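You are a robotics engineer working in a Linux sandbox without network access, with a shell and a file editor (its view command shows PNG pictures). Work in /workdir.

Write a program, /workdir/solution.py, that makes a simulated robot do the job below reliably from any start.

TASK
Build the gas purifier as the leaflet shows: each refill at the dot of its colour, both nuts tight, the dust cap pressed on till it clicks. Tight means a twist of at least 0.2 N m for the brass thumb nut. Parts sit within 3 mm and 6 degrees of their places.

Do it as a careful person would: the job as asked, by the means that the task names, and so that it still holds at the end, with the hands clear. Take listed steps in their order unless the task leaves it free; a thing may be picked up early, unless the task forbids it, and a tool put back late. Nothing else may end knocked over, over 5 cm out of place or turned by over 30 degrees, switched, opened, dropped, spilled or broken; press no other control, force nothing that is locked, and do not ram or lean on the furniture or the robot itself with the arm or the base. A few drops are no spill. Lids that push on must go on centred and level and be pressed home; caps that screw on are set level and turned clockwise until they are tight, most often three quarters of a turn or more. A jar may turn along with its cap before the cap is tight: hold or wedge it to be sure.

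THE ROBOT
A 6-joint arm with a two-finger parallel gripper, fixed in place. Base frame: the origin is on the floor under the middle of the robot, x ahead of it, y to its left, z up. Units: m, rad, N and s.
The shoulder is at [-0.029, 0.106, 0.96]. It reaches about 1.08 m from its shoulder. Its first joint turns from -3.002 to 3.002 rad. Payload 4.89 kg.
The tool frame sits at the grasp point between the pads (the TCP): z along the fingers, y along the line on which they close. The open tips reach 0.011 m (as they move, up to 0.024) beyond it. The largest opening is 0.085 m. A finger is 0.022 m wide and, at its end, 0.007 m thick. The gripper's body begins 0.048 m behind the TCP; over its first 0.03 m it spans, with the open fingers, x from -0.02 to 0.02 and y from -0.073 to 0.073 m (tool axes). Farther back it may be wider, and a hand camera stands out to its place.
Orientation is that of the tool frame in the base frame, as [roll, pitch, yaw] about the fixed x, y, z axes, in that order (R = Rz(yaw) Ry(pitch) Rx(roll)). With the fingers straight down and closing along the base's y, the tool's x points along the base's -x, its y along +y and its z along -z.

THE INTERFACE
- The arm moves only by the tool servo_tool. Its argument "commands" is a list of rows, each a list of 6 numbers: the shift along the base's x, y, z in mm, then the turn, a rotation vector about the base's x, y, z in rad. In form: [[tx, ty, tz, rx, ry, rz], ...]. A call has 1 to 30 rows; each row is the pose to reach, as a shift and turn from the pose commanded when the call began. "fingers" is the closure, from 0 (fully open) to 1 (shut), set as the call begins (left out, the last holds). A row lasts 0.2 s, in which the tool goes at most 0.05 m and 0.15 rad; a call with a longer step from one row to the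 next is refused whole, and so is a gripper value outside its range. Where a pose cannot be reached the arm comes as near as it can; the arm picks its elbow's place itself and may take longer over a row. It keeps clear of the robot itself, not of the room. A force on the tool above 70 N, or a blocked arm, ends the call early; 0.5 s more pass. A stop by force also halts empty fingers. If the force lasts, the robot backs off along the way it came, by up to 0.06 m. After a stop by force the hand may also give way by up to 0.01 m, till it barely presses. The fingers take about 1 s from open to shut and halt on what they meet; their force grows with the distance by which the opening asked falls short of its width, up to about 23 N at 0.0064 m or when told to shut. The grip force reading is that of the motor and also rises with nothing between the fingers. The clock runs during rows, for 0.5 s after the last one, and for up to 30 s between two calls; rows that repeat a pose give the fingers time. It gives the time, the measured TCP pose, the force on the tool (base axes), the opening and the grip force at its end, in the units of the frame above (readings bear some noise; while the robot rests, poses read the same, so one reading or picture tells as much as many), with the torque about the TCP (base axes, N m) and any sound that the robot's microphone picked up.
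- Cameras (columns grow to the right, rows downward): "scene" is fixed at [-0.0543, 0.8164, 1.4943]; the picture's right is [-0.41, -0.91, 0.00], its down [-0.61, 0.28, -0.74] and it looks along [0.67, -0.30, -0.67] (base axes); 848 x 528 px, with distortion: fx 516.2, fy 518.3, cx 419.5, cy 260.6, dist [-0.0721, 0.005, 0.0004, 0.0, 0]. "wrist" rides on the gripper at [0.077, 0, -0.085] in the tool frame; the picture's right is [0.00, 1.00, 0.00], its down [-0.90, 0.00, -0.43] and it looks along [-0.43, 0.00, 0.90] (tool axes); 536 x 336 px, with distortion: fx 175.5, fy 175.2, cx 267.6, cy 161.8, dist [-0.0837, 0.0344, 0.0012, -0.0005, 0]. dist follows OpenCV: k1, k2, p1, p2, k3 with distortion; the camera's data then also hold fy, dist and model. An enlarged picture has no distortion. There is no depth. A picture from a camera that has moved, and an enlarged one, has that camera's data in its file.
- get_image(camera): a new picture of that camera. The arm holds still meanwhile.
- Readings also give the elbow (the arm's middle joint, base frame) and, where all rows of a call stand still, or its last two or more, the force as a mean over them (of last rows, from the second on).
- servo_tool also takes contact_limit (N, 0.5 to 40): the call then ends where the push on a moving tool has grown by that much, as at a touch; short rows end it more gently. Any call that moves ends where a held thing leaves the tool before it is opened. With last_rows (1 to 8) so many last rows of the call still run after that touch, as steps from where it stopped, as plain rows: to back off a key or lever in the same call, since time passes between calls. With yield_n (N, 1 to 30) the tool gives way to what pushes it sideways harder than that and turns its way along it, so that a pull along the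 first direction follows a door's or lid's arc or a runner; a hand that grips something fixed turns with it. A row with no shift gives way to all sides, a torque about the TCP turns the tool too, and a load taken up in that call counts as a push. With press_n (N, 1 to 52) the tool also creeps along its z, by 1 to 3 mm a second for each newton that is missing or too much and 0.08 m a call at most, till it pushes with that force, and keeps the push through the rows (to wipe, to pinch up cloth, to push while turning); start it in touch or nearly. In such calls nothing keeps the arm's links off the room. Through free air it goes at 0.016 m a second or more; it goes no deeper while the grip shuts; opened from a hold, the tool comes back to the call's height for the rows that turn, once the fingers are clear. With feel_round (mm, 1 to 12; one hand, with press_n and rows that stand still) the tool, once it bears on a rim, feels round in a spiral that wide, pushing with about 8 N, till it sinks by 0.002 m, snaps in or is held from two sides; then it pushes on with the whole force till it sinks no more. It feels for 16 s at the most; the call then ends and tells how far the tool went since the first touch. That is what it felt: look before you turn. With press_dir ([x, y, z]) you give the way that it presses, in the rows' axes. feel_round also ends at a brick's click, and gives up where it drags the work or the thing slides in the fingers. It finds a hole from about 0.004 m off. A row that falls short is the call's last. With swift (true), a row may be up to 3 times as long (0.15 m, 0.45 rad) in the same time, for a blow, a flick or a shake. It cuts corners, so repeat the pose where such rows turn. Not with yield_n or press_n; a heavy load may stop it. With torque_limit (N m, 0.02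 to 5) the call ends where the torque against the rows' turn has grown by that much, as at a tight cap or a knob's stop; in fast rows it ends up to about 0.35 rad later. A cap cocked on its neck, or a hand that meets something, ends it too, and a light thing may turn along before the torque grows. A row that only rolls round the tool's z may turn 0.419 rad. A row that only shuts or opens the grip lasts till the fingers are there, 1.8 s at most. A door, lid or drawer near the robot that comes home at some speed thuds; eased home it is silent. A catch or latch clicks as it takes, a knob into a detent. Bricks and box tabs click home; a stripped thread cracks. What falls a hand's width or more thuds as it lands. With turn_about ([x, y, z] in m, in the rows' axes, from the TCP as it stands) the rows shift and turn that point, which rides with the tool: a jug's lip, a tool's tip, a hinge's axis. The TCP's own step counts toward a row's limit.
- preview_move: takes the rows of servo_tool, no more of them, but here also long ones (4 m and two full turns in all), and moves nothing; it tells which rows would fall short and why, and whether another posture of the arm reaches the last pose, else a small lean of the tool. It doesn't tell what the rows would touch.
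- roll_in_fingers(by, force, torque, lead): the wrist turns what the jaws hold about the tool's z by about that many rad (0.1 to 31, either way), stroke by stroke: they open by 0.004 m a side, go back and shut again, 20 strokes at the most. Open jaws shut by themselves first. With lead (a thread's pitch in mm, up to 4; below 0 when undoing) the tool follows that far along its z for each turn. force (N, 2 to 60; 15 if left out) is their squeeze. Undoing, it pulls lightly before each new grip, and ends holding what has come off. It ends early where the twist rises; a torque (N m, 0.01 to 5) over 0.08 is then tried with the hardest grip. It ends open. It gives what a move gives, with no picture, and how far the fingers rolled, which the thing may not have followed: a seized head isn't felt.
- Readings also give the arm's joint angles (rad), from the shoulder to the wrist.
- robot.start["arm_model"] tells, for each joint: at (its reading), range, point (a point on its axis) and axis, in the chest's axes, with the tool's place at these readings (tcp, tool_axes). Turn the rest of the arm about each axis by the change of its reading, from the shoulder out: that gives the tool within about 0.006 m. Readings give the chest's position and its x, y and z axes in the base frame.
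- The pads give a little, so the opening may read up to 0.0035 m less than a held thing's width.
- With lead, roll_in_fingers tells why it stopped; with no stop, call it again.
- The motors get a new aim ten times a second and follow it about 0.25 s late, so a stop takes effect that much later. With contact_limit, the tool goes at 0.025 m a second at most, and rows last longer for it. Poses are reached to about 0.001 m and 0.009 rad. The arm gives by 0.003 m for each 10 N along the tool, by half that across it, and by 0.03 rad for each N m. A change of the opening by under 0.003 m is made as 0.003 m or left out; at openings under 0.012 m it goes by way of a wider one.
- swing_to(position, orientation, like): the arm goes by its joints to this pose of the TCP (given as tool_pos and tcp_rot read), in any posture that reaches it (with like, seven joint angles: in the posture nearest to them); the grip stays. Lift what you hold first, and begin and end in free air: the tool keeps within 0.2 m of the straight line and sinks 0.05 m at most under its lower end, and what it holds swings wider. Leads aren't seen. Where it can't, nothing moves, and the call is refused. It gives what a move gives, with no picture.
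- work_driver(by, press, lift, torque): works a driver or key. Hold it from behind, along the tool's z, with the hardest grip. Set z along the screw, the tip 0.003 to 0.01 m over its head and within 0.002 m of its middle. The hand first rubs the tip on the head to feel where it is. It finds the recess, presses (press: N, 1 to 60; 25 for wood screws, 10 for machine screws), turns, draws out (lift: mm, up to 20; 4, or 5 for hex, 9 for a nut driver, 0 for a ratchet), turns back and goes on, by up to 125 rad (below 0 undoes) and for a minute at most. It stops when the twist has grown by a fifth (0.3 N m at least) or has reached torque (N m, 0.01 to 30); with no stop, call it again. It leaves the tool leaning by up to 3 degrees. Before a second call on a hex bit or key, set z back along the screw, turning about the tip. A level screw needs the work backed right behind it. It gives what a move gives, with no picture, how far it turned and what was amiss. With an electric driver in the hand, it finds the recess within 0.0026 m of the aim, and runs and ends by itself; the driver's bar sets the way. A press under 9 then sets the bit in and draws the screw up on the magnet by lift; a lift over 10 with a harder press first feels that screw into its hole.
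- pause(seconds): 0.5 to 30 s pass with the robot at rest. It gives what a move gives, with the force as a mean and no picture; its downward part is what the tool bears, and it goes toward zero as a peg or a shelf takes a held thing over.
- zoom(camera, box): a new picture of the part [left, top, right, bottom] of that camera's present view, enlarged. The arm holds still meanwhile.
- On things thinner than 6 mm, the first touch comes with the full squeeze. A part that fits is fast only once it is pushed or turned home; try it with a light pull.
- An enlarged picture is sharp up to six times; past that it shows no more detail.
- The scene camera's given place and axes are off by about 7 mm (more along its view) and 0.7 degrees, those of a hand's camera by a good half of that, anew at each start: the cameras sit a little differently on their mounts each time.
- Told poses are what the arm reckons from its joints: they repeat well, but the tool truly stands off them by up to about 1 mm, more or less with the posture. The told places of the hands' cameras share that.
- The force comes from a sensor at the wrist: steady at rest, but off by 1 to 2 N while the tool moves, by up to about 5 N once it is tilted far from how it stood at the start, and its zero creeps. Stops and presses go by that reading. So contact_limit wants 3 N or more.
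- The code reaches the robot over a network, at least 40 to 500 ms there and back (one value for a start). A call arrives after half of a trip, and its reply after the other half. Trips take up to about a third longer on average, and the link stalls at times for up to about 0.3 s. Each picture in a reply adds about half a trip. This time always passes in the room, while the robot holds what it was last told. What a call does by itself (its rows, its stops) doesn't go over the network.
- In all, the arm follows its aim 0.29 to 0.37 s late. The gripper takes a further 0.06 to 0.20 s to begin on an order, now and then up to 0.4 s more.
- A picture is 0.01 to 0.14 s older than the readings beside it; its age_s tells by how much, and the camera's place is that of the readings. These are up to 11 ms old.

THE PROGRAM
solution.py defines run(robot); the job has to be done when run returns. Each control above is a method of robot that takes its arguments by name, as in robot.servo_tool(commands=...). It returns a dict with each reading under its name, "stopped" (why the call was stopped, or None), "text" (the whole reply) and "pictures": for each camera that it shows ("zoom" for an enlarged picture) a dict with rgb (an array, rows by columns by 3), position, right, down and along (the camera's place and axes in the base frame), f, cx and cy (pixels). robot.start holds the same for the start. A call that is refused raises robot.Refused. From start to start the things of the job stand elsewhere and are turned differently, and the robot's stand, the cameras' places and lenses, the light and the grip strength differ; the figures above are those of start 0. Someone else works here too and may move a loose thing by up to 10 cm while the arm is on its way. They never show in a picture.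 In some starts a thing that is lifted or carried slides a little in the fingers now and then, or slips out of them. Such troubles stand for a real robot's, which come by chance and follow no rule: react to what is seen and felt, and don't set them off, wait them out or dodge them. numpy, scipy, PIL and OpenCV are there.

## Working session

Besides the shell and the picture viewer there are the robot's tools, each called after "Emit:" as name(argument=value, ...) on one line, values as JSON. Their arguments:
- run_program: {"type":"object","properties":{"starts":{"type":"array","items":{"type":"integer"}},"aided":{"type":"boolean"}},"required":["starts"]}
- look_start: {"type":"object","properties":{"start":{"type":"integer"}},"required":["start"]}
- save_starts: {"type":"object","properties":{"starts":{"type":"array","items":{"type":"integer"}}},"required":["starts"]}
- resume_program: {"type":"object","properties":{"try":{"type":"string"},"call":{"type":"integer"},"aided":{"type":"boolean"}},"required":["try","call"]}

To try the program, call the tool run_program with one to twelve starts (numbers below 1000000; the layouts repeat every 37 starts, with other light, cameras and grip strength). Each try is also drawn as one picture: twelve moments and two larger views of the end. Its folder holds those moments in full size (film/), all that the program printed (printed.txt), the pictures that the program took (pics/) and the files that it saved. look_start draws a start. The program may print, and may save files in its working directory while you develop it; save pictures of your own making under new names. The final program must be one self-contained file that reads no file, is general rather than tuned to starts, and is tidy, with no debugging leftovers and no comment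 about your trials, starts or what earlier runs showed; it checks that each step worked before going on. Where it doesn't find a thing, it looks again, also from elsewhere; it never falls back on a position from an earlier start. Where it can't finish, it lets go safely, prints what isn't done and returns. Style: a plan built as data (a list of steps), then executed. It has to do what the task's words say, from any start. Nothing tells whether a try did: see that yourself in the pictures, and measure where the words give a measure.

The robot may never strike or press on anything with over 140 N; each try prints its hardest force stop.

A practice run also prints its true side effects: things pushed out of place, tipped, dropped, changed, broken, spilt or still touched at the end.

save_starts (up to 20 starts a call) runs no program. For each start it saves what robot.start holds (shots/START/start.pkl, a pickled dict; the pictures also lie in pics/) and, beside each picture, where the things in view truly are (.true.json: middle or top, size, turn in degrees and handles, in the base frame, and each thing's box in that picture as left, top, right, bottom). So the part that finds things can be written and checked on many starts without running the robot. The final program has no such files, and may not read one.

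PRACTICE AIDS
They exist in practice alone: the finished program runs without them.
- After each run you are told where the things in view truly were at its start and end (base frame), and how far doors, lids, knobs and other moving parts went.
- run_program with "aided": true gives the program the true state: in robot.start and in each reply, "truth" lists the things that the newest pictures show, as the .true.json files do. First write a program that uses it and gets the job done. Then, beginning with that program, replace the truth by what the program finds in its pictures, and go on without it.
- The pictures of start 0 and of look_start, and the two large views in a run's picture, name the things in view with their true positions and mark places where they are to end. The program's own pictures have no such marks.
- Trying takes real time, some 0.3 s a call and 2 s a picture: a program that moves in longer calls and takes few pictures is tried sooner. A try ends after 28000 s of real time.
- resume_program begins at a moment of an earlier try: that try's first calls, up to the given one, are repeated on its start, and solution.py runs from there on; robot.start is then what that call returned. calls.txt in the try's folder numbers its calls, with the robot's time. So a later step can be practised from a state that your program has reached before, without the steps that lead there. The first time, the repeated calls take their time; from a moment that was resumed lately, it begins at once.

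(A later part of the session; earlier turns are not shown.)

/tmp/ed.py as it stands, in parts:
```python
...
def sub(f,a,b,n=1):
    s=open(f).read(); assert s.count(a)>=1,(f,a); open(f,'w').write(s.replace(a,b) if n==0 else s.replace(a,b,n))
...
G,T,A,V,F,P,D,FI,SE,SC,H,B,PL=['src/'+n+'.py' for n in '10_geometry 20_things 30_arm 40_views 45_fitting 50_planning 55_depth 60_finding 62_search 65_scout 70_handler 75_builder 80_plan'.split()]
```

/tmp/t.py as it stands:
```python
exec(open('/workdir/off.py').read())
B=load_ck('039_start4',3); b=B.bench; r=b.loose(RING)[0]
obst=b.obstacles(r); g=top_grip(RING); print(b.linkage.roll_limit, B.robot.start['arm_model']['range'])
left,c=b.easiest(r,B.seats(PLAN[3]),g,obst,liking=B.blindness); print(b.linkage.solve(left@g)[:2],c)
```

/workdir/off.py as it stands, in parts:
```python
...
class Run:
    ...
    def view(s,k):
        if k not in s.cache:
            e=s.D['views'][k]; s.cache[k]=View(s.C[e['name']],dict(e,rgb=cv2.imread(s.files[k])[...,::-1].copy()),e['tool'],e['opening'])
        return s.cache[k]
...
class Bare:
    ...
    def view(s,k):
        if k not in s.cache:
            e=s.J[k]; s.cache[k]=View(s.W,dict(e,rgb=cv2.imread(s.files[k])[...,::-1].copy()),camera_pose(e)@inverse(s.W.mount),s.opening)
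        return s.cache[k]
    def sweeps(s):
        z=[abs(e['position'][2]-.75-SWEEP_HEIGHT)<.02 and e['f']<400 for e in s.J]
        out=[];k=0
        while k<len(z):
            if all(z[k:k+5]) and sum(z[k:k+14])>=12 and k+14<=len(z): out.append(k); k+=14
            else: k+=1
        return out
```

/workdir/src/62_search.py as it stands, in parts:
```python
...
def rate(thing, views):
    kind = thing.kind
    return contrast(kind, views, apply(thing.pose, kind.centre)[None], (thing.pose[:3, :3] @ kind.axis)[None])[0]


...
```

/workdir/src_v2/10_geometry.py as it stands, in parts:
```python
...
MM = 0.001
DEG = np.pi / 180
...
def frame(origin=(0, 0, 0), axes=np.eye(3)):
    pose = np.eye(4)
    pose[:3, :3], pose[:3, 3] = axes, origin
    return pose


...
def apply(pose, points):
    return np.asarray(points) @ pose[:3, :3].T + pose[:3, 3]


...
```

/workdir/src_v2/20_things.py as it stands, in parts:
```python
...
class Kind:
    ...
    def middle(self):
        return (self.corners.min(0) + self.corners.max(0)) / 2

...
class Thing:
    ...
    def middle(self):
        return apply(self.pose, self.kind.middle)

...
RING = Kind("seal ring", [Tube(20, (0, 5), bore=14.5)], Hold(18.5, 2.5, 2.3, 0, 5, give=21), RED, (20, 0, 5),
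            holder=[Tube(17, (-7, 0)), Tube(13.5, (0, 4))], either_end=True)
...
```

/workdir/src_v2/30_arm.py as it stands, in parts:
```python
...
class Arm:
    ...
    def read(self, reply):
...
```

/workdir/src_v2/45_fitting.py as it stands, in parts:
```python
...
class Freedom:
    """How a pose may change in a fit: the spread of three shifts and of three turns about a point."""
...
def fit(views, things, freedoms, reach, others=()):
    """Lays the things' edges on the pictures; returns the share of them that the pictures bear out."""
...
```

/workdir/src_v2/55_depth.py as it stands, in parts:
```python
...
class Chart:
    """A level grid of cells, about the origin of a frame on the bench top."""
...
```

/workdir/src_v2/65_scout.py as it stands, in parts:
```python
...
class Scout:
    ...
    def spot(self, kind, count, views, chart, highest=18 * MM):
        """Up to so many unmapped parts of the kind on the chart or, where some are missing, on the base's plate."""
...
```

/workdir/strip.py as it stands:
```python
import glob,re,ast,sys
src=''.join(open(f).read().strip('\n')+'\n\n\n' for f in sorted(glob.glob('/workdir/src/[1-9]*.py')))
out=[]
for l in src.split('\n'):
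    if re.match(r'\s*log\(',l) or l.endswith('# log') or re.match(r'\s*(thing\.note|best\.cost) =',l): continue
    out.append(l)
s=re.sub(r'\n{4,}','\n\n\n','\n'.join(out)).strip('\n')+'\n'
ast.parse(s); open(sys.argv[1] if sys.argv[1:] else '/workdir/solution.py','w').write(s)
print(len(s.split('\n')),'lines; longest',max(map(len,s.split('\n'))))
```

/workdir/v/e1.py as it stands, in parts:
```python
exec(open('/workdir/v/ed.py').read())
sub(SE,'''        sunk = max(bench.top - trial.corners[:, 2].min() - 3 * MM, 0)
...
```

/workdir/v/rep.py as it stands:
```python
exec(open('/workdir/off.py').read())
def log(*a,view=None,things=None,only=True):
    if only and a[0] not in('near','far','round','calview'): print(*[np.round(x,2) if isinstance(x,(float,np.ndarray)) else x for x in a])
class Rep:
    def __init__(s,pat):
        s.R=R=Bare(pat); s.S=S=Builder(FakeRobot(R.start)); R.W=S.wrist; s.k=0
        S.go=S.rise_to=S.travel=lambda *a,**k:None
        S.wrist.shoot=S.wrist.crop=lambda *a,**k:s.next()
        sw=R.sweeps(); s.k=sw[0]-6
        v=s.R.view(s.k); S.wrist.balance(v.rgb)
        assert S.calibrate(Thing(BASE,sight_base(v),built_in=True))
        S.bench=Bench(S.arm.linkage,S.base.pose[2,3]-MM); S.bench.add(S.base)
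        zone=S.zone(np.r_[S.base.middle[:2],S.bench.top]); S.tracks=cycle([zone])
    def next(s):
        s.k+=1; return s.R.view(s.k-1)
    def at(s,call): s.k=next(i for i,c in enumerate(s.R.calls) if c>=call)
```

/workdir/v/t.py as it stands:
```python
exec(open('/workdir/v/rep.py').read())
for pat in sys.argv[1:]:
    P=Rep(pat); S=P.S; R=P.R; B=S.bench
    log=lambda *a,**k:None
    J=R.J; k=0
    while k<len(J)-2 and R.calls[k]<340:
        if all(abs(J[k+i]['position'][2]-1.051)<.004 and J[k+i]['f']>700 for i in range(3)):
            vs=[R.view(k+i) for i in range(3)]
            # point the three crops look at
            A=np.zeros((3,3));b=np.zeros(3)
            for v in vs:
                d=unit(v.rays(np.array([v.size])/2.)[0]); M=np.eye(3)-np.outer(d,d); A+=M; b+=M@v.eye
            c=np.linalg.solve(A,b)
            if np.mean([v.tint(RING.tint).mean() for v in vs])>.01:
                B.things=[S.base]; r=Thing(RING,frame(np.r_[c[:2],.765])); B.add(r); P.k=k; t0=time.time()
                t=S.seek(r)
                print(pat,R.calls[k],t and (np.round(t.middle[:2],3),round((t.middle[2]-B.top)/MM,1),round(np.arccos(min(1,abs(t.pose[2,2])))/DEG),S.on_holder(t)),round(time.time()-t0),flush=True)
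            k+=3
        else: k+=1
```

```bash
cd /workdir && cat > v/t3.py <<'EOF'
exec(open('/workdir/v/rep.py').read())
P=Rep('059_start108'); S=P.S; R=P.R; B=S.bench
for call,xy in ((146,(.279,.648)),(224,(.223,.7)),(241,(.238,.706)),(165,(.292,.647)),(128,(.271,.681))):
    P.at(call); vs=[R.view(P.k+i) for i in range(3)]
    chart=Chart(frame(np.r_[xy,B.top]),(.045,.045)); t=S.spot(RING,1,vs,chart)[0]
    for level in (True,False):
        pose=t.pose
        for _ in range(3):
            c=apply(pose,RING.centre); tr=Thing(RING,frame(c-RING.centre) if level else pose); tu=0 if level else .1
            sh=fit(vs,[tr],[Freedom(tr,(3*MM,)*3+(tu,tu,0),c,turn_axes=tr.pose[:3,:3])],3.5*MM,[]); pose=tr.pose
            print(call,level,round(sh,2),round(rate(tr,vs),2),round((tr.middle[2]-B.top)/MM,1),round(np.arccos(min(1,abs(pose[2,2])))/DEG),'|',end=' ')
        print()
EOF
timeout 100 python3 v/t3.py; grep -n "^def fit" -A32 src/45_fitting.py;  grep -n "^def rate" -A22 src/*.py | cut -d- -f3-
```

```text
first True
cal 1.0 751.33 [-2.41  3.46  6.52] [3.01 5.36 6.33]
spot seal ring [(np.float64(1.63), array([279., 648., 765.]), 13)]
146 True 0.49 1.0 14.9 0 | 146 True 0.48 1.0 14.9 0 | 146 True 0.48 1.0 14.9 0 | 
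146 False 0.79 1.0 14.6 13 | 146 False 0.78 1.0 14.6 13 | 146 False 0.78 1.0 14.6 13 | 
spot seal ring [(np.float64(1.63), array([223., 700., 765.]), 13)]
224 True 0.49 1.0 14.8 0 | 224 True 0.49 1.0 14.8 0 | 224 True 0.49 1.0 14.8 0 | 
224 False 0.77 1.0 14.4 13 | 224 False 0.77 1.0 14.4 13 | 224 False 0.77 1.0 14.4 13 | 
spot seal ring [(np.float64(1.61), array([238., 706., 765.]), 12)]
241 True 0.48 1.0 14.3 0 | 241 True 0.48 1.0 14.3 0 | 241 True 0.49 1.0 14.3 0 | 
241 False 0.76 1.0 14.2 12 | 241 False 0.76 1.0 14.2 12 | 241 False 0.76 1.0 14.2 12 | 
spot seal ring [(np.float64(1.77), array([292., 647., 761.]), 0)]
165 True 0.77 1.0 10.4 0 | 165 True 0.78 1.0 10.4 0 | 165 True 0.78 1.0 10.4 0 | 
165 False 0.78 1.0 10.5 1 | 165 False 0.77 1.0 10.5 1 | 165 False 0.77 1.0 10.5 1 | 
spot seal ring [(np.float64(1.74), array([271., 681., 769.]), 0)]
128 True 0.74 1.0 18.2 0 | 128 True 0.74 1.0 18.2 0 | 128 True 0.74 1.0 18.2 0 | 
128 False 0.72 1.0 18.3 1 | 128 False 0.7 1.0 18.3 1 | 128 False 0.7 1.0 18.3 1 | 
98:def fit(views, things, freedoms, reach, others=()):
99-    """Lays the things' edges on the pictures; returns the share of them that the pictures bear out."""
100-    values = np.zeros(sum(len(freedom.free) for freedom in freedoms))
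101-    share = 0.0
102-    for span in (reach, reach, max(reach / 2, 0.8 * MM), max(reach / 4, 0.7 * MM), 0.6 * MM):
103-        found = [find_edges(view, thing, span, others) for view in views for thing in things]
104-        found = [edges for edges in found if edges]
105-        if not found:
106-            return 0.0
107-        weights = np.concatenate([edges.weights for edges in found])
108-        scales = np.concatenate([np.full(len(e.weights), e.view.scale(e.thing.middle)) for e in found])
109-        loose = np.maximum(0.4 * span * scales, 0.7)
110-
111-        def misses():
112-            return np.concatenate([edges.misses() for edges in found])
113-
114-        values = solve(misses, freedoms, values,
115-                       lambda miss: 0.3 * weights / (1 + (miss / loose) ** 2) ** 2 / loose ** 2)
116-        share = float(np.mean(weights * (np.abs(misses()) < np.maximum(0.35 * MM * scales, 1.0))))
117-    return share
118-
src/62_search.py:145:def rate(thing, views):
    kind = thing.kind
    return contrast(kind, views, apply(thing.pose, kind.centre)[None], (thing.pose[:3, :3] @ kind.axis)[None])[0]


def identify(kind, views, seed, known, top, highest):
    """The likeliest thing of the kind near the seed, and how sure it is: contrast and edges, up to 1 each."""
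    best, least = (0.0, None), 0.25
    for standing in True, False:
        options = guesses(kind, views, seed, top, highest, standing) if best[0] < 1.6 else []
        least = max([least, *(option[0] - 0.2 for option in options)])
        for score, pose, flat in options:
            if score >= least:
                thing = Thing(kind, pose)
                share = [sharpen(thing, views, known, flat) for _ in range(1 if flat else 3)][-1]
                sunk = max(top - thing.corners[:, 2].min() - 2 * MM, 0)
                sureness = rate(thing, views) + share - 0.15 * (kind.round and not flat) - 30 * sunk
                thing.note = (round(score, 2), round(share, 2), flat)
                best = max(best, (sureness, thing), key=lambda pair: pair[0])
    return best


def edge_maps(view, centre, half):
```

```bash
cd /workdir && grep -n "is RING\|is not RING\|is NUT\|is FRIT\|is CAP\|is HEAD\|is BAR\|is BASE\|is SLEEVE\|kind is kind\|\.marked" src/[1-6]*.py; sed -n 62,112p src/20_things.py; sed -n 1,70p src/45_fitting.py
```

```text
src/50_planning.py:98:    if part.kind is not RING:
src/50_planning.py:146:        return [thing for thing in self.things if thing.kind is kind and not thing.built_in]
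src/50_planning.py:180:        if kind is RING or not kind.round:
src/62_search.py:22:    if kind is not RING:
src/62_search.py:195:        thing, total, count = Thing(kind.marked, frame(centre - axes @ kind.centre, axes)), 0, 1
src/62_search.py:212:        trial = Thing(kind, frame(centre - kind.centre)) if level else Thing(kind.marked, pose)
src/62_search.py:215:        most = share * (2 if kind is RING else 1)       # tint alone proves nothing; a ring's edges are soft, though
src/65_scout.py:131:            count -= sum(thing.kind is kind for thing in fixed)
src/65_scout.py:145:            if kind is wanted or sum(thing.kind is kind for thing in things) < count:
src/65_scout.py:189:        past_bar = 0.16 if self.load and self.load.kind is BAR else 0
src/65_scout.py:235:        best, least = None, 0.61 if part.kind is HEAD else 0.7 if part.kind.short else 0.5      # steel is hard to see
src/65_scout.py:253:            for known in self.bench.loose(kind) + [t for t in self.hunches if t.kind is kind] if doubts < 2 else []:
    clear: bool = False
    either_end: bool = False
    round: bool = True

    @cached_property
    def corners(self):
        return np.concatenate([solid.corners for solid in self.solids])

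    @cached_property
    def middle(self):
        return (self.corners.min(0) + self.corners.max(0)) / 2

    @cached_property
    def extent(self):
        return norm(self.corners - self.middle).max()

    @cached_property
    def height(self):
        return self.corners[:, 2].max()

    @cached_property
    def short(self):
        return self.extent < 25 * MM

    @cached_property
    def axis(self):
        return Z if self.round else X

    @cached_property
    def centre(self):
        """The middle of the tinted body."""
        return self.middle + (np.mean(self.body[1:]) * MM - self.middle @ self.axis) * self.axis

    @cached_property
    def skin(self):
        return np.concatenate([solid.skin(5 * MM) for solid in self.solids])

    @cached_property
    def marked(self):
        """The same, with the telltales among its edges."""
        return replace(self, marks=[*self.marks, *self.telltales])

    def distance(self, points):
        return np.min([solid.distance(points) for solid in self.solids], 0)

    def edges(self, eye):
        solids = self.solids if self.drawn is None else self.drawn
        return [edge for solid in solids for edge in solid.edges(eye)] + list(self.marks)


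@dataclass(eq=False)

# ---------------------------------------------------------------------------------------------
# Fitting a thing's edges to pictures
# ---------------------------------------------------------------------------------------------

@dataclass
class Edges:
    """Points on a thing's edges, and where a picture shows them."""
    view: View
    thing: Thing
    points: np.ndarray
    normals: np.ndarray
    pixels: np.ndarray
    weights: np.ndarray

    def misses(self):
        shown = self.view.project(apply(self.thing.pose, self.points))
        return ((shown - self.pixels) * self.normals).sum(1)


def open_edges(view, thing, others):
    """The points and tangents of the thing's edges that nothing hides in this view."""
    eye = apply(inverse(thing.pose), view.eye)
    points, tangents = (np.concatenate(part) for part in zip(*thing.kind.edges(eye)))
    keep = view.inside(view.project(apply(thing.pose, points)), 4)
    blockers = [(thing.pose, thing.kind.solids, -0.15 * MM),
                (view.tool, view.hand[:FINGERS_AND_PALM], 1.5 * MM)]
    blockers += [(other.pose, other.kind.solids, 0.3 * MM) for other in others
                 if other is not thing and not other.kind.clear and other.near_line(thing, view.eye)]
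    for pose, solids, margin in blockers:
        local, local_eye = apply(inverse(pose) @ thing.pose, points), apply(inverse(pose), view.eye)
        for solid in solids:
            keep &= ~solid.blocks(local, local_eye, margin)
    return points[keep], tangents[keep]


def find_edges(view, thing, reach, others=()):
    """Looks across each edge of the thing, as far as the reach, for the step in the picture."""
    points, tangents = open_edges(view, thing, others)
    if len(points) < 4:
        return None
    pixels = view.project(apply(thing.pose, points))
    along = unit(view.project(apply(thing.pose, points + 0.1 * MM * tangents)) - pixels)
    normals = along[:, ::-1] * [1, -1]
    span = int(np.clip(reach * view.scale(thing.middle), 2, 40))
    steps = np.arange(-span - 2, span + 3.0)
    grid = (pixels[:, None, None] + steps[:, None, None] * normals[:, None, None]
            + np.arange(-3, 3.1, 1.5)[:, None] * along[:, None, None])
    profile = pick_pixels(view.logs, grid).mean(2) @ thing.kind.channels
    slope = norm(profile[:, 2:] - profile[:, :-2])
    inner, offsets = slope[:, 1:-1], steps[2:-2]
    peaks = (inner >= slope[:, :-2]) & (inner >= slope[:, 2:])
    best = np.argmax(peaks * np.minimum(inner, 0.25) * np.exp(-(offsets / span) ** 2), 1)
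    row = np.arange(len(best))
    before, top, after = (slope[row, best + k] for k in range(3))
    offset = offsets[best] + np.clip((after - before) / (2 * (2 * top - before - after) + 1e-9), -1, 1)
    return Edges(view, thing, points, normals, pixels + offset[:, None] * normals,
                 peaks[row, best] * ramp(top, 0.02, 0.12))


@dataclass
class Freedom:
    """How a pose may change in a fit: the spread of three shifts and of three turns about a point."""
    owner: object
    spread: tuple
    about: np.ndarray
    shift_axes: np.ndarray = field(default_factory=lambda: np.eye(3))
    turn_axes: np.ndarray = field(default_factory=lambda: np.eye(3))

    def __post_init__(self):
```

```bash
cd /workdir && sed -n 14,32p src/62_search.py; cat > v/e.py <<'EOF'
exec(open('/workdir/v/ed.py').read())
sub(SE,"""        most = share * (2 if kind is RING else 1)       # tint alone proves nothing; a ring's edges are soft, though
        return share + min(rate(trial, views) / 2, most) + 0.05 * level, trial.pose
""","""        return share + min(rate(trial, views) / 2, share) + 0.05 * level, trial.pose        # tint alone proves nothing
""")
sub(T,"""        return replace(self, marks=[*self.marks, *self.telltales])""","""        return replace(self, marks=[*self.marks, *self.telltales]) if self.telltales else self""")
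EOF
python3 v/e.py
(timeout 150 python3 v/t.py 059_start108 > /tmp/a.txt 2>&1 &  timeout 150 python3 v/t.py 059_start106 059_start109 > /tmp/b.txt 2>&1; wait); cat /tmp/a.txt /tmp/b.txt; grep -n telltales src/20_things.py
```

```text
    cos = np.r_[np.cos(angle), 0 * rungs, 0 * rungs][:, None]
    sin = np.r_[np.sin(angle), np.ones_like(rungs), -np.ones_like(rungs)][:, None]
    ends = np.r_[np.sign(np.cos(angle)), rungs, rungs][:, None]
    squash = np.abs((axes * sight).sum(1))[:, None, None] * kind.round
    spine = centres[:, None] + half * ends * axes[:, None]
    border = spine + radius * (squash * cos * along[:, None] + sin * side[:, None])
    outward = unit(cos * along[:, None] + squash * sin * side[:, None] + (cos == 0) * sin * side[:, None])
    inside = [border - 2.5 * MM * outward]
    if kind is not RING:
        inside.append(0.5 * inside[0] + 0.5 * (0.3 * centres[:, None] + 0.7 * spine))
    return np.concatenate(inside, 1), border + 3 * MM * outward - kind.skirt * MM * (ends == -1) * axes[:, None]


def contrast(kind, views, centres, axes):
    """By how much the tint inside the outline exceeds that around it, as a mean over the views."""
    total, count = np.zeros(len(centres)), np.zeros(len(centres))
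    for view in views:
        means, weight = [], 1
        for points in outline(kind, centres, axes, view.eye):
first True
cal 1.0 751.33 [-2.41  3.46  6.52] [3.01 5.36 6.33]
059_start108 82 (array([0.324, 0.628]), np.float64(18.3), 0, np.True_) 3
059_start108 101 (array([0.361, 0.628]), np.float64(10.6), 0, np.False_) 1
059_start108 128 (array([0.271, 0.681]), np.float64(18.2), 0, np.True_) 1
059_start108 146 (array([0.279, 0.648]), np.float64(14.6), 13, np.False_) 9
059_start108 165 (array([0.292, 0.647]), np.float64(10.4), 0, np.False_) 1
059_start108 207 (array([0.219, 0.734]), np.float64(18.0), 0, np.True_) 1
059_start108 224 (array([0.223, 0.7  ]), np.float64(14.4), 13, np.False_) 9
059_start108 241 (array([0.238, 0.706]), np.float64(14.2), 12, np.False_) 7
059_start108 256 (array([0.238, 0.706]), np.float64(14.6), 12, np.False_) 6
059_start108 296 (array([0.238, 0.706]), np.float64(14.5), 12, np.False_) 6
059_start108 335 (array([0.238, 0.706]), np.float64(14.4), 12, np.False_) 6
first True
cal 0.96 750.9 [-3.54 -0.45 -5.54] [-9.2   2.37 -6.16]
059_start106 83 (array([0.332, 0.64 ]), np.float64(17.9), 0, np.True_) 3
059_start106 101 (array([0.363, 0.626]), np.float64(14.2), 14, np.False_) 10
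059_start106 145 (array([0.277, 0.691]), np.float64(18.3), 0, np.True_) 1
059_start106 163 (array([0.273, 0.658]), np.float64(14.3), 12, np.False_) 9
059_start106 205 (array([0.222, 0.742]), np.float64(18.5), 0, np.True_) 0
059_start106 222 (array([0.219, 0.71 ]), np.float64(14.6), 13, np.False_) 8
059_start106 239 (array([0.231, 0.71 ]), np.float64(14.4), 15, np.False_) 8
059_start106 254 (array([0.23 , 0.709]), np.float64(14.4), 12, np.False_) 8
059_start106 294 (array([0.23 , 0.709]), np.float64(13.7), 13, np.False_) 8
059_start109 82 (array([0.358, 0.594]), np.float64(17.7), 0, np.True_) 1
059_start109 101 (array([0.39, 0.58]), np.float64(14.3), 12, np.False_) 8
059_start109 147 (array([0.305, 0.647]), np.float64(18.3), 0, np.True_) 0
059_start109 164 (array([0.303, 0.612]), np.float64(14.5), 12, np.False_) 7
059_start109 182 (array([0.314, 0.611]), np.float64(10.5), 0, np.False_) 0
059_start109 226 (array([0.252, 0.699]), np.float64(18.2), 0, np.True_) 0
059_start109 243 (array([0.254, 0.665]), np.float64(14.9), 14, np.False_) 5
059_start109 260 (array([0.269, 0.668]), np.float64(10.6), 0, np.False_) 0
059_start109 275 (array([0.269, 0.668]), np.float64(10.5), 0, np.False_) 0
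59:    telltales: list = ()    # edges by which its ends are told apart
101:        """The same, with the telltales among its edges."""
102:        return replace(self, marks=[*self.marks, *self.telltales]) if self.telltales else self
151:           telltales=[rim(0, 0, 11.3, 7.55)], holder=[Tube(2.5, (0, 8))])
165:            telltales=[rim(0, 0, 20, 3.7), rim(0, 0, 2.7, 14.3), rim(0, 0, 5.3, 14.3)], holder=[Tube(16, (0, 3))])
170:           telltales=[rim(0, 0, -0.5, 7), rim(0, 0, 4, 7.2)], holder=[Tube(2.5, (0, 8))])
```

View /workdir/runs/059_start106/film.png

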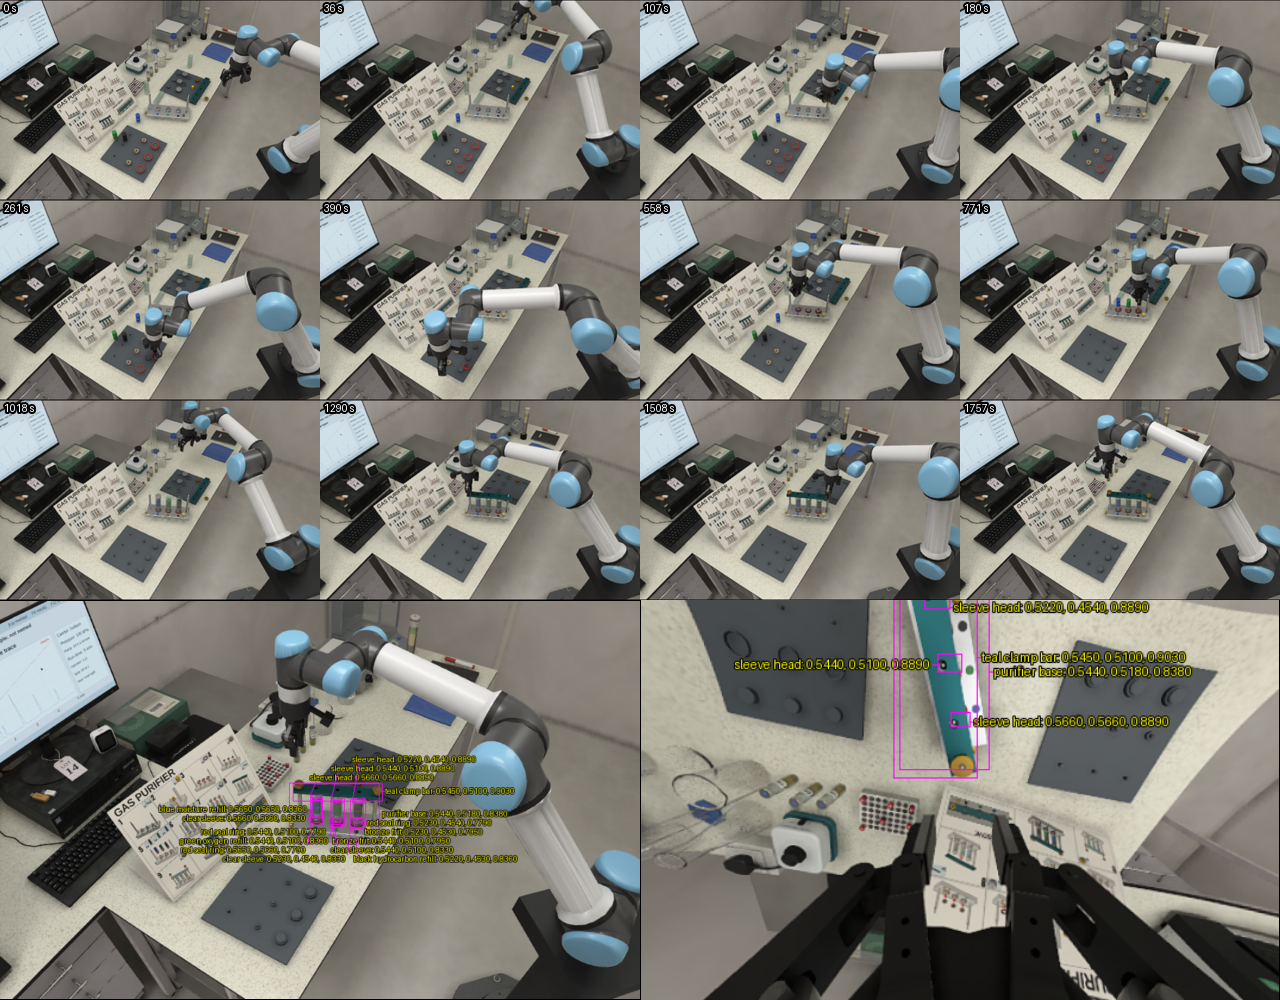

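```bash
cd /workdir && python3 strip.py && cp solution.py final_v3.py && python3 v/unused.py solution.py | grep -v "const _"; awk 'length>120' solution.py; diff final_v2.py final_v3.py
```

```text
2313 lines; longest 120
unused def run
unused local glass_tint light
unused local edges eye
unused local rule light
undefined rest 519
298c298
<         return replace(self, marks=[*self.marks, *self.telltales])
---
>         return replace(self, marks=[*self.marks, *self.telltales]) if self.telltales else self
907a908,910
>     def forget_holders(self, point):
>         self.holders = self.holders[norm(self.holders - point) > 70 * MM]
> 
1422c1425
<         return min(share + rate(trial, views) / 2, 2 * share) + 0.05 * level, trial.pose     # tint alone proves nothing
---
>         return share + min(rate(trial, views) / 2, share) + 0.05 * level, trial.pose        # tint alone proves nothing
1734c1737
< PERCH = 15.5 * MM           # how high over the bench top a ring lies on its holder
---
> PERCH = 18.2 * MM           # how high over the bench top a ring's middle is on its holder
1822c1825
<                 and abs(part.corners[:, 2].min() - self.bench.top - PERCH) < 4 * MM)
---
>                 and abs(part.middle[2] - self.bench.top - PERCH) < 2.3 * MM)
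2030,2031c2033,2034
<         for _ in range(7):
<             part, doubts = self.locate(step.kind, doubts), 0
---
>         for again in range(7):
>             part = self.locate(step.kind, 0 if again else doubts)
2042a2046,2047
>         if doubts > 1:      # the holders may have been moved or mistaken, and the fingers feel their way
>             self.bench.forget_holders(part.middle)
```

Emit:
run_program(starts=[110,111,112,113])

```text
start 110: the program ran to its end; ended at 1648 s after 778 calls; force stops 0; side effects: none; picture: runs/061_start110/film.png
truly, at the start (base frame, m): purifier base middle [0.545, 0.474, 0.838], turned 71.0 degrees; red seal ring middle [0.184, 0.7, 0.768], turned -45.0 degrees; bronze frit middle [0.233, 0.75, 0.768], turned -45.0 degrees; blue moisture refill middle [0.524, 0.673, 0.786], turned 66.0 degrees; clear sleeve middle [0.801, 0.476, 0.801], turned 13.0 degrees; sleeve head middle [0.685, 0.408, 0.772], turned 153.0 degrees; red seal ring middle [0.237, 0.647, 0.768], turned -45.0 degrees; bronze frit middle [0.286, 0.697, 0.768], turned -45.0 degrees; green oxygen refill middle [0.324, 0.802, 0.794], turned -3.0 degrees; clear sleeve middle [0.845, 0.429, 0.801], turned -48.0 degrees; sleeve head middle [0.718, 0.308, 0.772], turned -45.0 degrees; red seal ring middle [0.29, 0.594, 0.768], turned -45.0 degrees; bronze frit middle [0.339, 0.644, 0.768], turned -45.0 degrees; black hydrocarbon refill middle [0.372, 0.848, 0.786], turned -17.0 degrees; clear sleeve middle [0.93, 0.325, 0.801], turned -145.0 degrees; sleeve head middle [0.771, 0.255, 0.772], turned -45.0 degrees
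truly, at the end (base frame, m): purifier base middle [0.546, 0.474, 0.838], turned 71.0 degrees; red seal ring middle [0.566, 0.539, 0.779], turned 33.0 degrees; blue moisture refill middle [0.525, 0.425, 0.836], turned -154.0 degrees; clear sleeve middle [0.525, 0.425, 0.833], turned 93.0 degrees; red seal ring middle [0.545, 0.482, 0.779], turned -31.0 degrees; green oxygen refill middle [0.545, 0.482, 0.836], turned 47.0 degrees; clear sleeve middle [0.545, 0.483, 0.833], turned 32.0 degrees; sleeve head middle [0.526, 0.425, 0.889], turned -46.0 degrees; red seal ring middle [0.526, 0.426, 0.779], turned 21.0 degrees; black hydrocarbon refill middle [0.566, 0.538, 0.836], turned 43.0 degrees; clear sleeve middle [0.566, 0.539, 0.833], turned -73.0 degrees; teal clamp bar middle [0.546, 0.483, 0.903], turned -109.0 degrees; brass thumb nut middle [0.509, 0.38, 0.917], turned 0.0 degrees; brass thumb nut middle [0.581, 0.584, 0.917], turned 69.0 degrees; yellow dust cap middle [0.606, 0.558, 0.791], turned 35.0 degrees; housing parts board middle [0.707, 0.298, 0.761], turned -45.0 degrees
Done: dust cap on the port
Done: seal ring at the blue dot
Done: seal ring at the green dot
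seal ring at the black dot: stopped in row 14: the held thing left the tool; the commanded pose is now the measured one
Done: seal ring at the black dot
Done: frit at the blue dot
Done: frit at the green dot
Done: frit at the black dot
Done: blue refill at its dot
Done: green refill at its dot
Done: black refill at its dot
Done: sleeve at the blue dot
Done: sleeve at the green dot
Done: sleeve at the black dot
Done: sleeve head at the blue dot
sleeve head at the green dot: stopped in row 4: the held thing left the tool; the commanded pose is now the measured one
Done: sleeve head at the green dot
Done: sleeve head at the black dot
Done: clamp bar over the studs
Done: thumb nut at the blue end
Done: thumb nut at the black end
Done: first thumb nut still tight

start 111: the program ran to its end; ended at 2039 s after 1114 calls; force stops 0; side effects: none; picture: runs/061_start111/film.png
truly, at the start (base frame, m): purifier base middle [0.663, 0.518, 0.838], turned 160.0 degrees; red seal ring middle [0.316, 0.698, 0.768], turned -48.0 degrees; bronze frit middle [0.369, 0.745, 0.768], turned -48.0 degrees; blue moisture refill middle [0.57, 0.732, 0.794], turned -38.0 degrees; clear sleeve middle [0.893, 0.386, 0.809], turned 32.0 degrees; sleeve head middle [0.779, 0.373, 0.772], turned 81.0 degrees; red seal ring middle [0.366, 0.643, 0.768], turned -48.0 degrees; bronze frit middle [0.419, 0.689, 0.768], turned -48.0 degrees; green oxygen refill middle [0.495, 0.808, 0.794], turned -31.0 degrees; clear sleeve middle [0.989, 0.42, 0.801], turned 163.0 degrees; sleeve head middle [0.859, 0.308, 0.772], turned -45.0 degrees; red seal ring middle [0.416, 0.587, 0.768], turned -48.0 degrees; bronze frit middle [0.469, 0.633, 0.768], turned -48.0 degrees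; black hydrocarbon refill middle [0.517, 0.755, 0.794], turned 144.0 degrees; clear sleeve middle [0.93, 0.48, 0.801], turned -27.0 degrees; sleeve head middle [0.912, 0.255, 0.772], turned -45.0 degrees
truly, at the end (base frame, m): purifier base middle [0.663, 0.518, 0.838], turned 159.0 degrees; red seal ring middle [0.599, 0.539, 0.779], turned 141.0 degrees; bronze frit middle [0.599, 0.539, 0.795], turned -169.0 degrees; blue moisture refill middle [0.71, 0.496, 0.836], turned 129.0 degrees; clear sleeve middle [0.711, 0.497, 0.833], turned -97.0 degrees; sleeve head middle [0.71, 0.498, 0.889], turned -70.0 degrees; red seal ring middle [0.654, 0.518, 0.779], turned 83.0 degrees; bronze frit middle [0.655, 0.518, 0.795], turned 171.0 degrees; green oxygen refill middle [0.654, 0.518, 0.836], turned 113.0 degrees; clear sleeve middle [0.598, 0.539, 0.833], turned 76.0 degrees; sleeve head middle [0.654, 0.519, 0.889], turned 174.0 degrees; red seal ring middle [0.711, 0.497, 0.779], turned -70.0 degrees; bronze frit middle [0.711, 0.497, 0.795], turned -169.0 degrees; black hydrocarbon refill middle [0.598, 0.539, 0.836], turned 65.0 degrees; clear sleeve middle [0.655, 0.518, 0.833], turned -119.0 degrees; sleeve head middle [0.598, 0.539, 0.889], turned -65.0 degrees
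Done: dust cap on the port
Done: seal ring at the blue dot
Done: seal ring at the green dot
Done: seal ring at the black dot
Done: frit at the blue dot
Done: frit at the green dot
Done: frit at the black dot
blue refill at its dot: stopped in row 5: the held thing left the tool; the commanded pose is now the measured one
blue refill at its dot: stopped in row 4: the held thing left the tool; the commanded pose is now the measured one
Done: blue refill at its dot
green refill at its dot: stopped in row 14: the held thing left the tool; the commanded pose is now the measured one
Done: green refill at its dot
Done: black refill at its dot
Done: sleeve at the blue dot
Done: sleeve at the green dot
Done: sleeve at the black dot
Done: sleeve head at the blue dot
Done: sleeve head at the green dot
Done: sleeve head at the black dot
clamp bar over the studs: the base is not to be seen
clamp bar over the studs: the base is not to be seen
clamp bar over the studs: the base is not to be seen
clamp bar over the studs: the base is not to be seen
clamp bar over the studs: the clamp bar is not where it was seen
clamp bar over the studs: the base is not to be seen
clamp bar over the studs: the base is not to be seen
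Giving up: 7 attempts have failed
Not done: clamp bar over the studs; thumb nut at the blue end; thumb nut at the black end; first thumb nut still tight

start 112: the program ran to its end; ended at 1862 s after 844 calls; force stops 0; side effects: none; picture: runs/061_start112/film.png
truly, at the start (base frame, m): purifier base middle [0.61, 0.444, 0.838], turned 62.0 degrees; red seal ring middle [0.29, 0.66, 0.768], turned -46.0 degrees; bronze frit middle [0.34, 0.709, 0.768], turned -46.0 degrees; blue moisture refill middle [0.527, 0.649, 0.794], turned 17.0 degrees; clear sleeve middle [0.781, 0.565, 0.801], turned -138.0 degrees; sleeve head middle [0.771, 0.325, 0.772], turned -45.0 degrees; red seal ring middle [0.342, 0.606, 0.768], turned -46.0 degrees; bronze frit middle [0.393, 0.655, 0.768], turned -46.0 degrees; green oxygen refill middle [0.463, 0.77, 0.794], turned 170.0 degrees; clear sleeve middle [0.964, 0.375, 0.801], turned -93.0 degrees; sleeve head middle [0.824, 0.272, 0.772], turned -45.0 degrees; red seal ring middle [0.395, 0.552, 0.768], turned -46.0 degrees; bronze frit middle [0.445, 0.601, 0.768], turned -46.0 degrees; black hydrocarbon refill middle [0.48, 0.711, 0.794], turned -70.0 degrees; clear sleeve middle [0.919, 0.302, 0.809], turned 71.0 degrees; sleeve head middle [0.877, 0.219, 0.772], turned -45.0 degrees
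truly, at the end (base frame, m): purifier base middle [0.61, 0.444, 0.838], turned 62.0 degrees; red seal ring middle [0.639, 0.504, 0.779], turned -67.0 degrees; bronze frit middle [0.64, 0.505, 0.795], turned -39.0 degrees; blue moisture refill middle [0.583, 0.399, 0.836], turned 68.0 degrees; clear sleeve middle [0.611, 0.452, 0.833], turned -76.0 degrees; sleeve head middle [0.583, 0.399, 0.889], turned 87.0 degrees; red seal ring middle [0.611, 0.452, 0.779], turned -13.0 degrees; bronze frit middle [0.611, 0.452, 0.795], turned 46.0 degrees; green oxygen refill middle [0.611, 0.452, 0.836], turned 12.0 degrees; clear sleeve middle [0.64, 0.505, 0.833], turned -19.0 degrees; sleeve head middle [0.611, 0.452, 0.889], turned 96.0 degrees; red seal ring middle [0.582, 0.399, 0.779], turned 75.0 degrees; bronze frit middle [0.582, 0.399, 0.795], turned 6.0 degrees; black hydrocarbon refill middle [0.64, 0.505, 0.836], turned 52.0 degrees; clear sleeve middle [0.583, 0.399, 0.833], turned -22.0 degrees; sleeve head middle [0.64, 0.505, 0.889], turned 47.0 degrees
Done: dust cap on the port
Done: seal ring at the blue dot
Done: seal ring at the green dot
Done: seal ring at the black dot
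Done: frit at the blue dot
Done: frit at the green dot
frit at the black dot: stopped in row 5: the held thing left the tool; the commanded pose is now the measured one
Done: frit at the black dot
Done: blue refill at its dot
green refill at its dot: stopped in row 15: the held thing left the tool; the commanded pose is now the measured one
Done: green refill at its dot
Done: black refill at its dot
Done: sleeve at the blue dot
Done: sleeve at the green dot
Done: sleeve at the black dot
Done: sleeve head at the blue dot
Done: sleeve head at the green dot
Done: sleeve head at the black dot
Done: clamp bar over the studs
Done: thumb nut at the blue end
Done: thumb nut at the black end
Done: first thumb nut still tight

start 113: the program ran to its end; ended at 1669 s after 741 calls; force stops 0; side effects: none; picture: runs/061_start113/film.png
truly, at the start (base frame, m): purifier base middle [0.657, 0.51, 0.838], turned -65.0 degrees; red seal ring middle [0.331, 0.699, 0.768], turned -45.0 degrees; bronze frit middle [0.381, 0.748, 0.768], turned -45.0 degrees; blue moisture refill middle [0.55, 0.706, 0.794], turned -45.0 degrees; clear sleeve middle [0.981, 0.431, 0.801], turned -121.0 degrees; sleeve head middle [0.802, 0.397, 0.772], turned -118.0 degrees; red seal ring middle [0.384, 0.646, 0.768], turned -45.0 degrees; bronze frit middle [0.434, 0.695, 0.768], turned -45.0 degrees; green oxygen refill middle [0.468, 0.822, 0.794], turned -36.0 degrees; clear sleeve middle [0.806, 0.541, 0.801], turned 76.0 degrees; sleeve head middle [0.859, 0.308, 0.772], turned -45.0 degrees; red seal ring middle [0.437, 0.593, 0.768], turned -45.0 degrees; bronze frit middle [0.487, 0.642, 0.768], turned -45.0 degrees; black hydrocarbon refill middle [0.509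, 0.778, 0.794], turned 168.0 degrees; clear sleeve middle [0.936, 0.32, 0.809], turned -101.0 degrees; sleeve head middle [0.912, 0.255, 0.772], turned -45.0 degrees
truly, at the end (base frame, m): purifier base middle [0.656, 0.51, 0.838], turned -65.0 degrees; red seal ring middle [0.687, 0.45, 0.779], turned -93.0 degrees; bronze frit middle [0.688, 0.45, 0.795], turned -34.0 degrees; blue moisture refill middle [0.637, 0.559, 0.836], turned -10.0 degrees; clear sleeve middle [0.688, 0.45, 0.833], turned 174.0 degrees; sleeve head middle [0.637, 0.559, 0.889], turned -13.0 degrees; red seal ring middle [0.663, 0.504, 0.779], turned -130.0 degrees; bronze frit middle [0.662, 0.504, 0.795], turned -70.0 degrees; green oxygen refill middle [0.662, 0.504, 0.836], turned -71.0 degrees; clear sleeve middle [0.637, 0.559, 0.833], turned 61.0 degrees; sleeve head middle [0.662, 0.504, 0.889], turned -10.0 degrees; red seal ring middle [0.637, 0.559, 0.779], turned -51.0 degrees; bronze frit middle [0.637, 0.558, 0.795], turned -21.0 degrees; black hydrocarbon refill middle [0.687, 0.45, 0.836], turned 143.0 degrees; clear sleeve middle [0.662, 0.505, 0.833], turned -48.0 degrees; sleeve head middle [0.687, 0.45, 0.889], turned -40.0 degrees
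Done: dust cap on the port
Done: seal ring at the blue dot
Done: seal ring at the green dot
Done: seal ring at the black dot
Done: frit at the blue dot
Done: frit at the green dot
Done: frit at the black dot
Done: blue refill at its dot
Done: green refill at its dot
Done: black refill at its dot
Done: sleeve at the blue dot
Done: sleeve at the green dot
Done: sleeve at the black dot
Done: sleeve head at the blue dot
Done: sleeve head at the green dot
Done: sleeve head at the black dot
Done: clamp bar over the studs
Done: thumb nut at the blue end
Done: thumb nut at the black end
Done: first thumb nut still tight
```

```bash
cd /workdir; cat src/60_finding.py; cat > v/t.py <<'EOF'
exec(open('/workdir/off.py').read())
import glob,json
fs=sorted(glob.glob('runs/061_start111/pics/*_zoom.png'),key=lambda f:int(f.split('/')[-1].split('_')[0]))
print(len(fs))
ims=[]
for k,f in enumerate(fs):
    e=json.load(open(f[:-3]+'json')); c=int(f.split('/')[-1].split('_')[0])
    if k>len(fs)-200 and abs(e['position'][2]-1.171)>.003 and c>740 and len(ims)<48:
        im=cv2.resize(cv2.imread(f),(214,134)); cv2.putText(im,f"{c} {e['position'][2]:.2f}",(2,14),0,.5,(0,255,255),1); ims.append(im)
while len(ims)%6: ims.append(ims[0]*0)
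cv2.imwrite('v/a.png',np.vstack([np.hstack(ims[i:i+6]) for i in range(0,len(ims),6)]))
EOF
timeout 100 python3 v/t.py
```

```text
# ---------------------------------------------------------------------------------------------
# Finding things in pictures
# ---------------------------------------------------------------------------------------------

def blobs(view, rule):
    """The middles of the patches of a tint."""
    _, _, sizes, middles = cv2.connectedComponentsWithStats((view.tint(rule) > 0.4).astype(np.uint8))
    return middles[1:][sizes[1:, cv2.CC_STAT_AREA] >= 10]


def dots_shown(view, pose):
    """How plainly the view shows each of the base's three dots, from 0 to 1."""
    rings = np.stack([circle(np.zeros(3), radius * MM, 12)[0] for radius in (3.5, 10.5)])
    pixels = view.project(apply(pose, DOTS[:, None, None] + rings))
    images = view.tint(BLUE), view.tint(GREEN), -view.colours[0] / 0.7
    steps = [np.subtract(*np.median(pick_pixels(image, dot), 1)) for image, dot in zip(images, pixels)]
    return np.clip(steps, 0, 1) * view.shows(pixels[:, 0]).all(1)


def sight_base(view):
    """The base's pose by its row of dots, whose spacing tells how far off they are; None if not in view."""
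    best, found = 0.4, None
    for blue in view.rays(blobs(view, BLUE)):
        for green in view.rays(blobs(view, GREEN)):
            if max(blue[2], green[2]) > -0.2:
                continue
            step = green / -green[2] - blue / -blue[2]
            drop = norm(DOTS[1] - DOTS[0]) / (norm(step) + 1e-9)
            pose = frame(view.eye + drop * green / -green[2] - DOTS[1], axes_from(step, Z))
            if 0.6 < pose[2, 3] < 0.9 and dots_shown(view, pose).min() > best:
                best, found = dots_shown(view, pose).min(), pose
    return found
372
```

View /workdir/v/a.png

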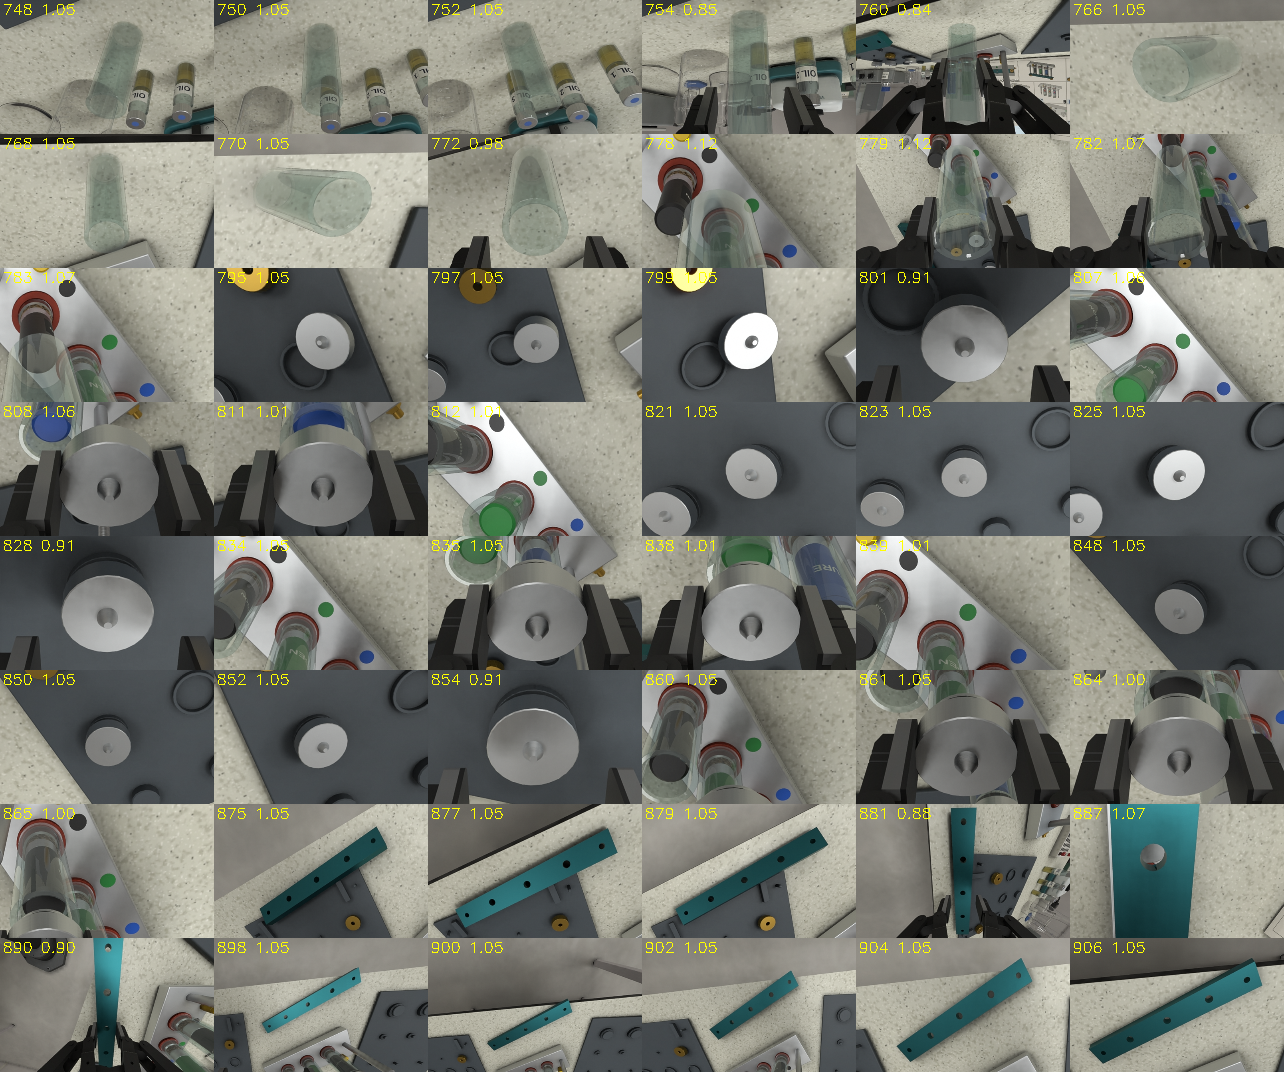

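Emit:
save_starts(starts=[110,111,112,113])

```text
shots/110: start.pkl, pics/000_scene.true.json, pics/000_wrist.true.json
shots/111: start.pkl, pics/000_scene.true.json, pics/000_wrist.true.json
shots/112: start.pkl, pics/000_scene.true.json, pics/000_wrist.true.json
shots/113: start.pkl, pics/000_scene.true.json, pics/000_wrist.true.json
```

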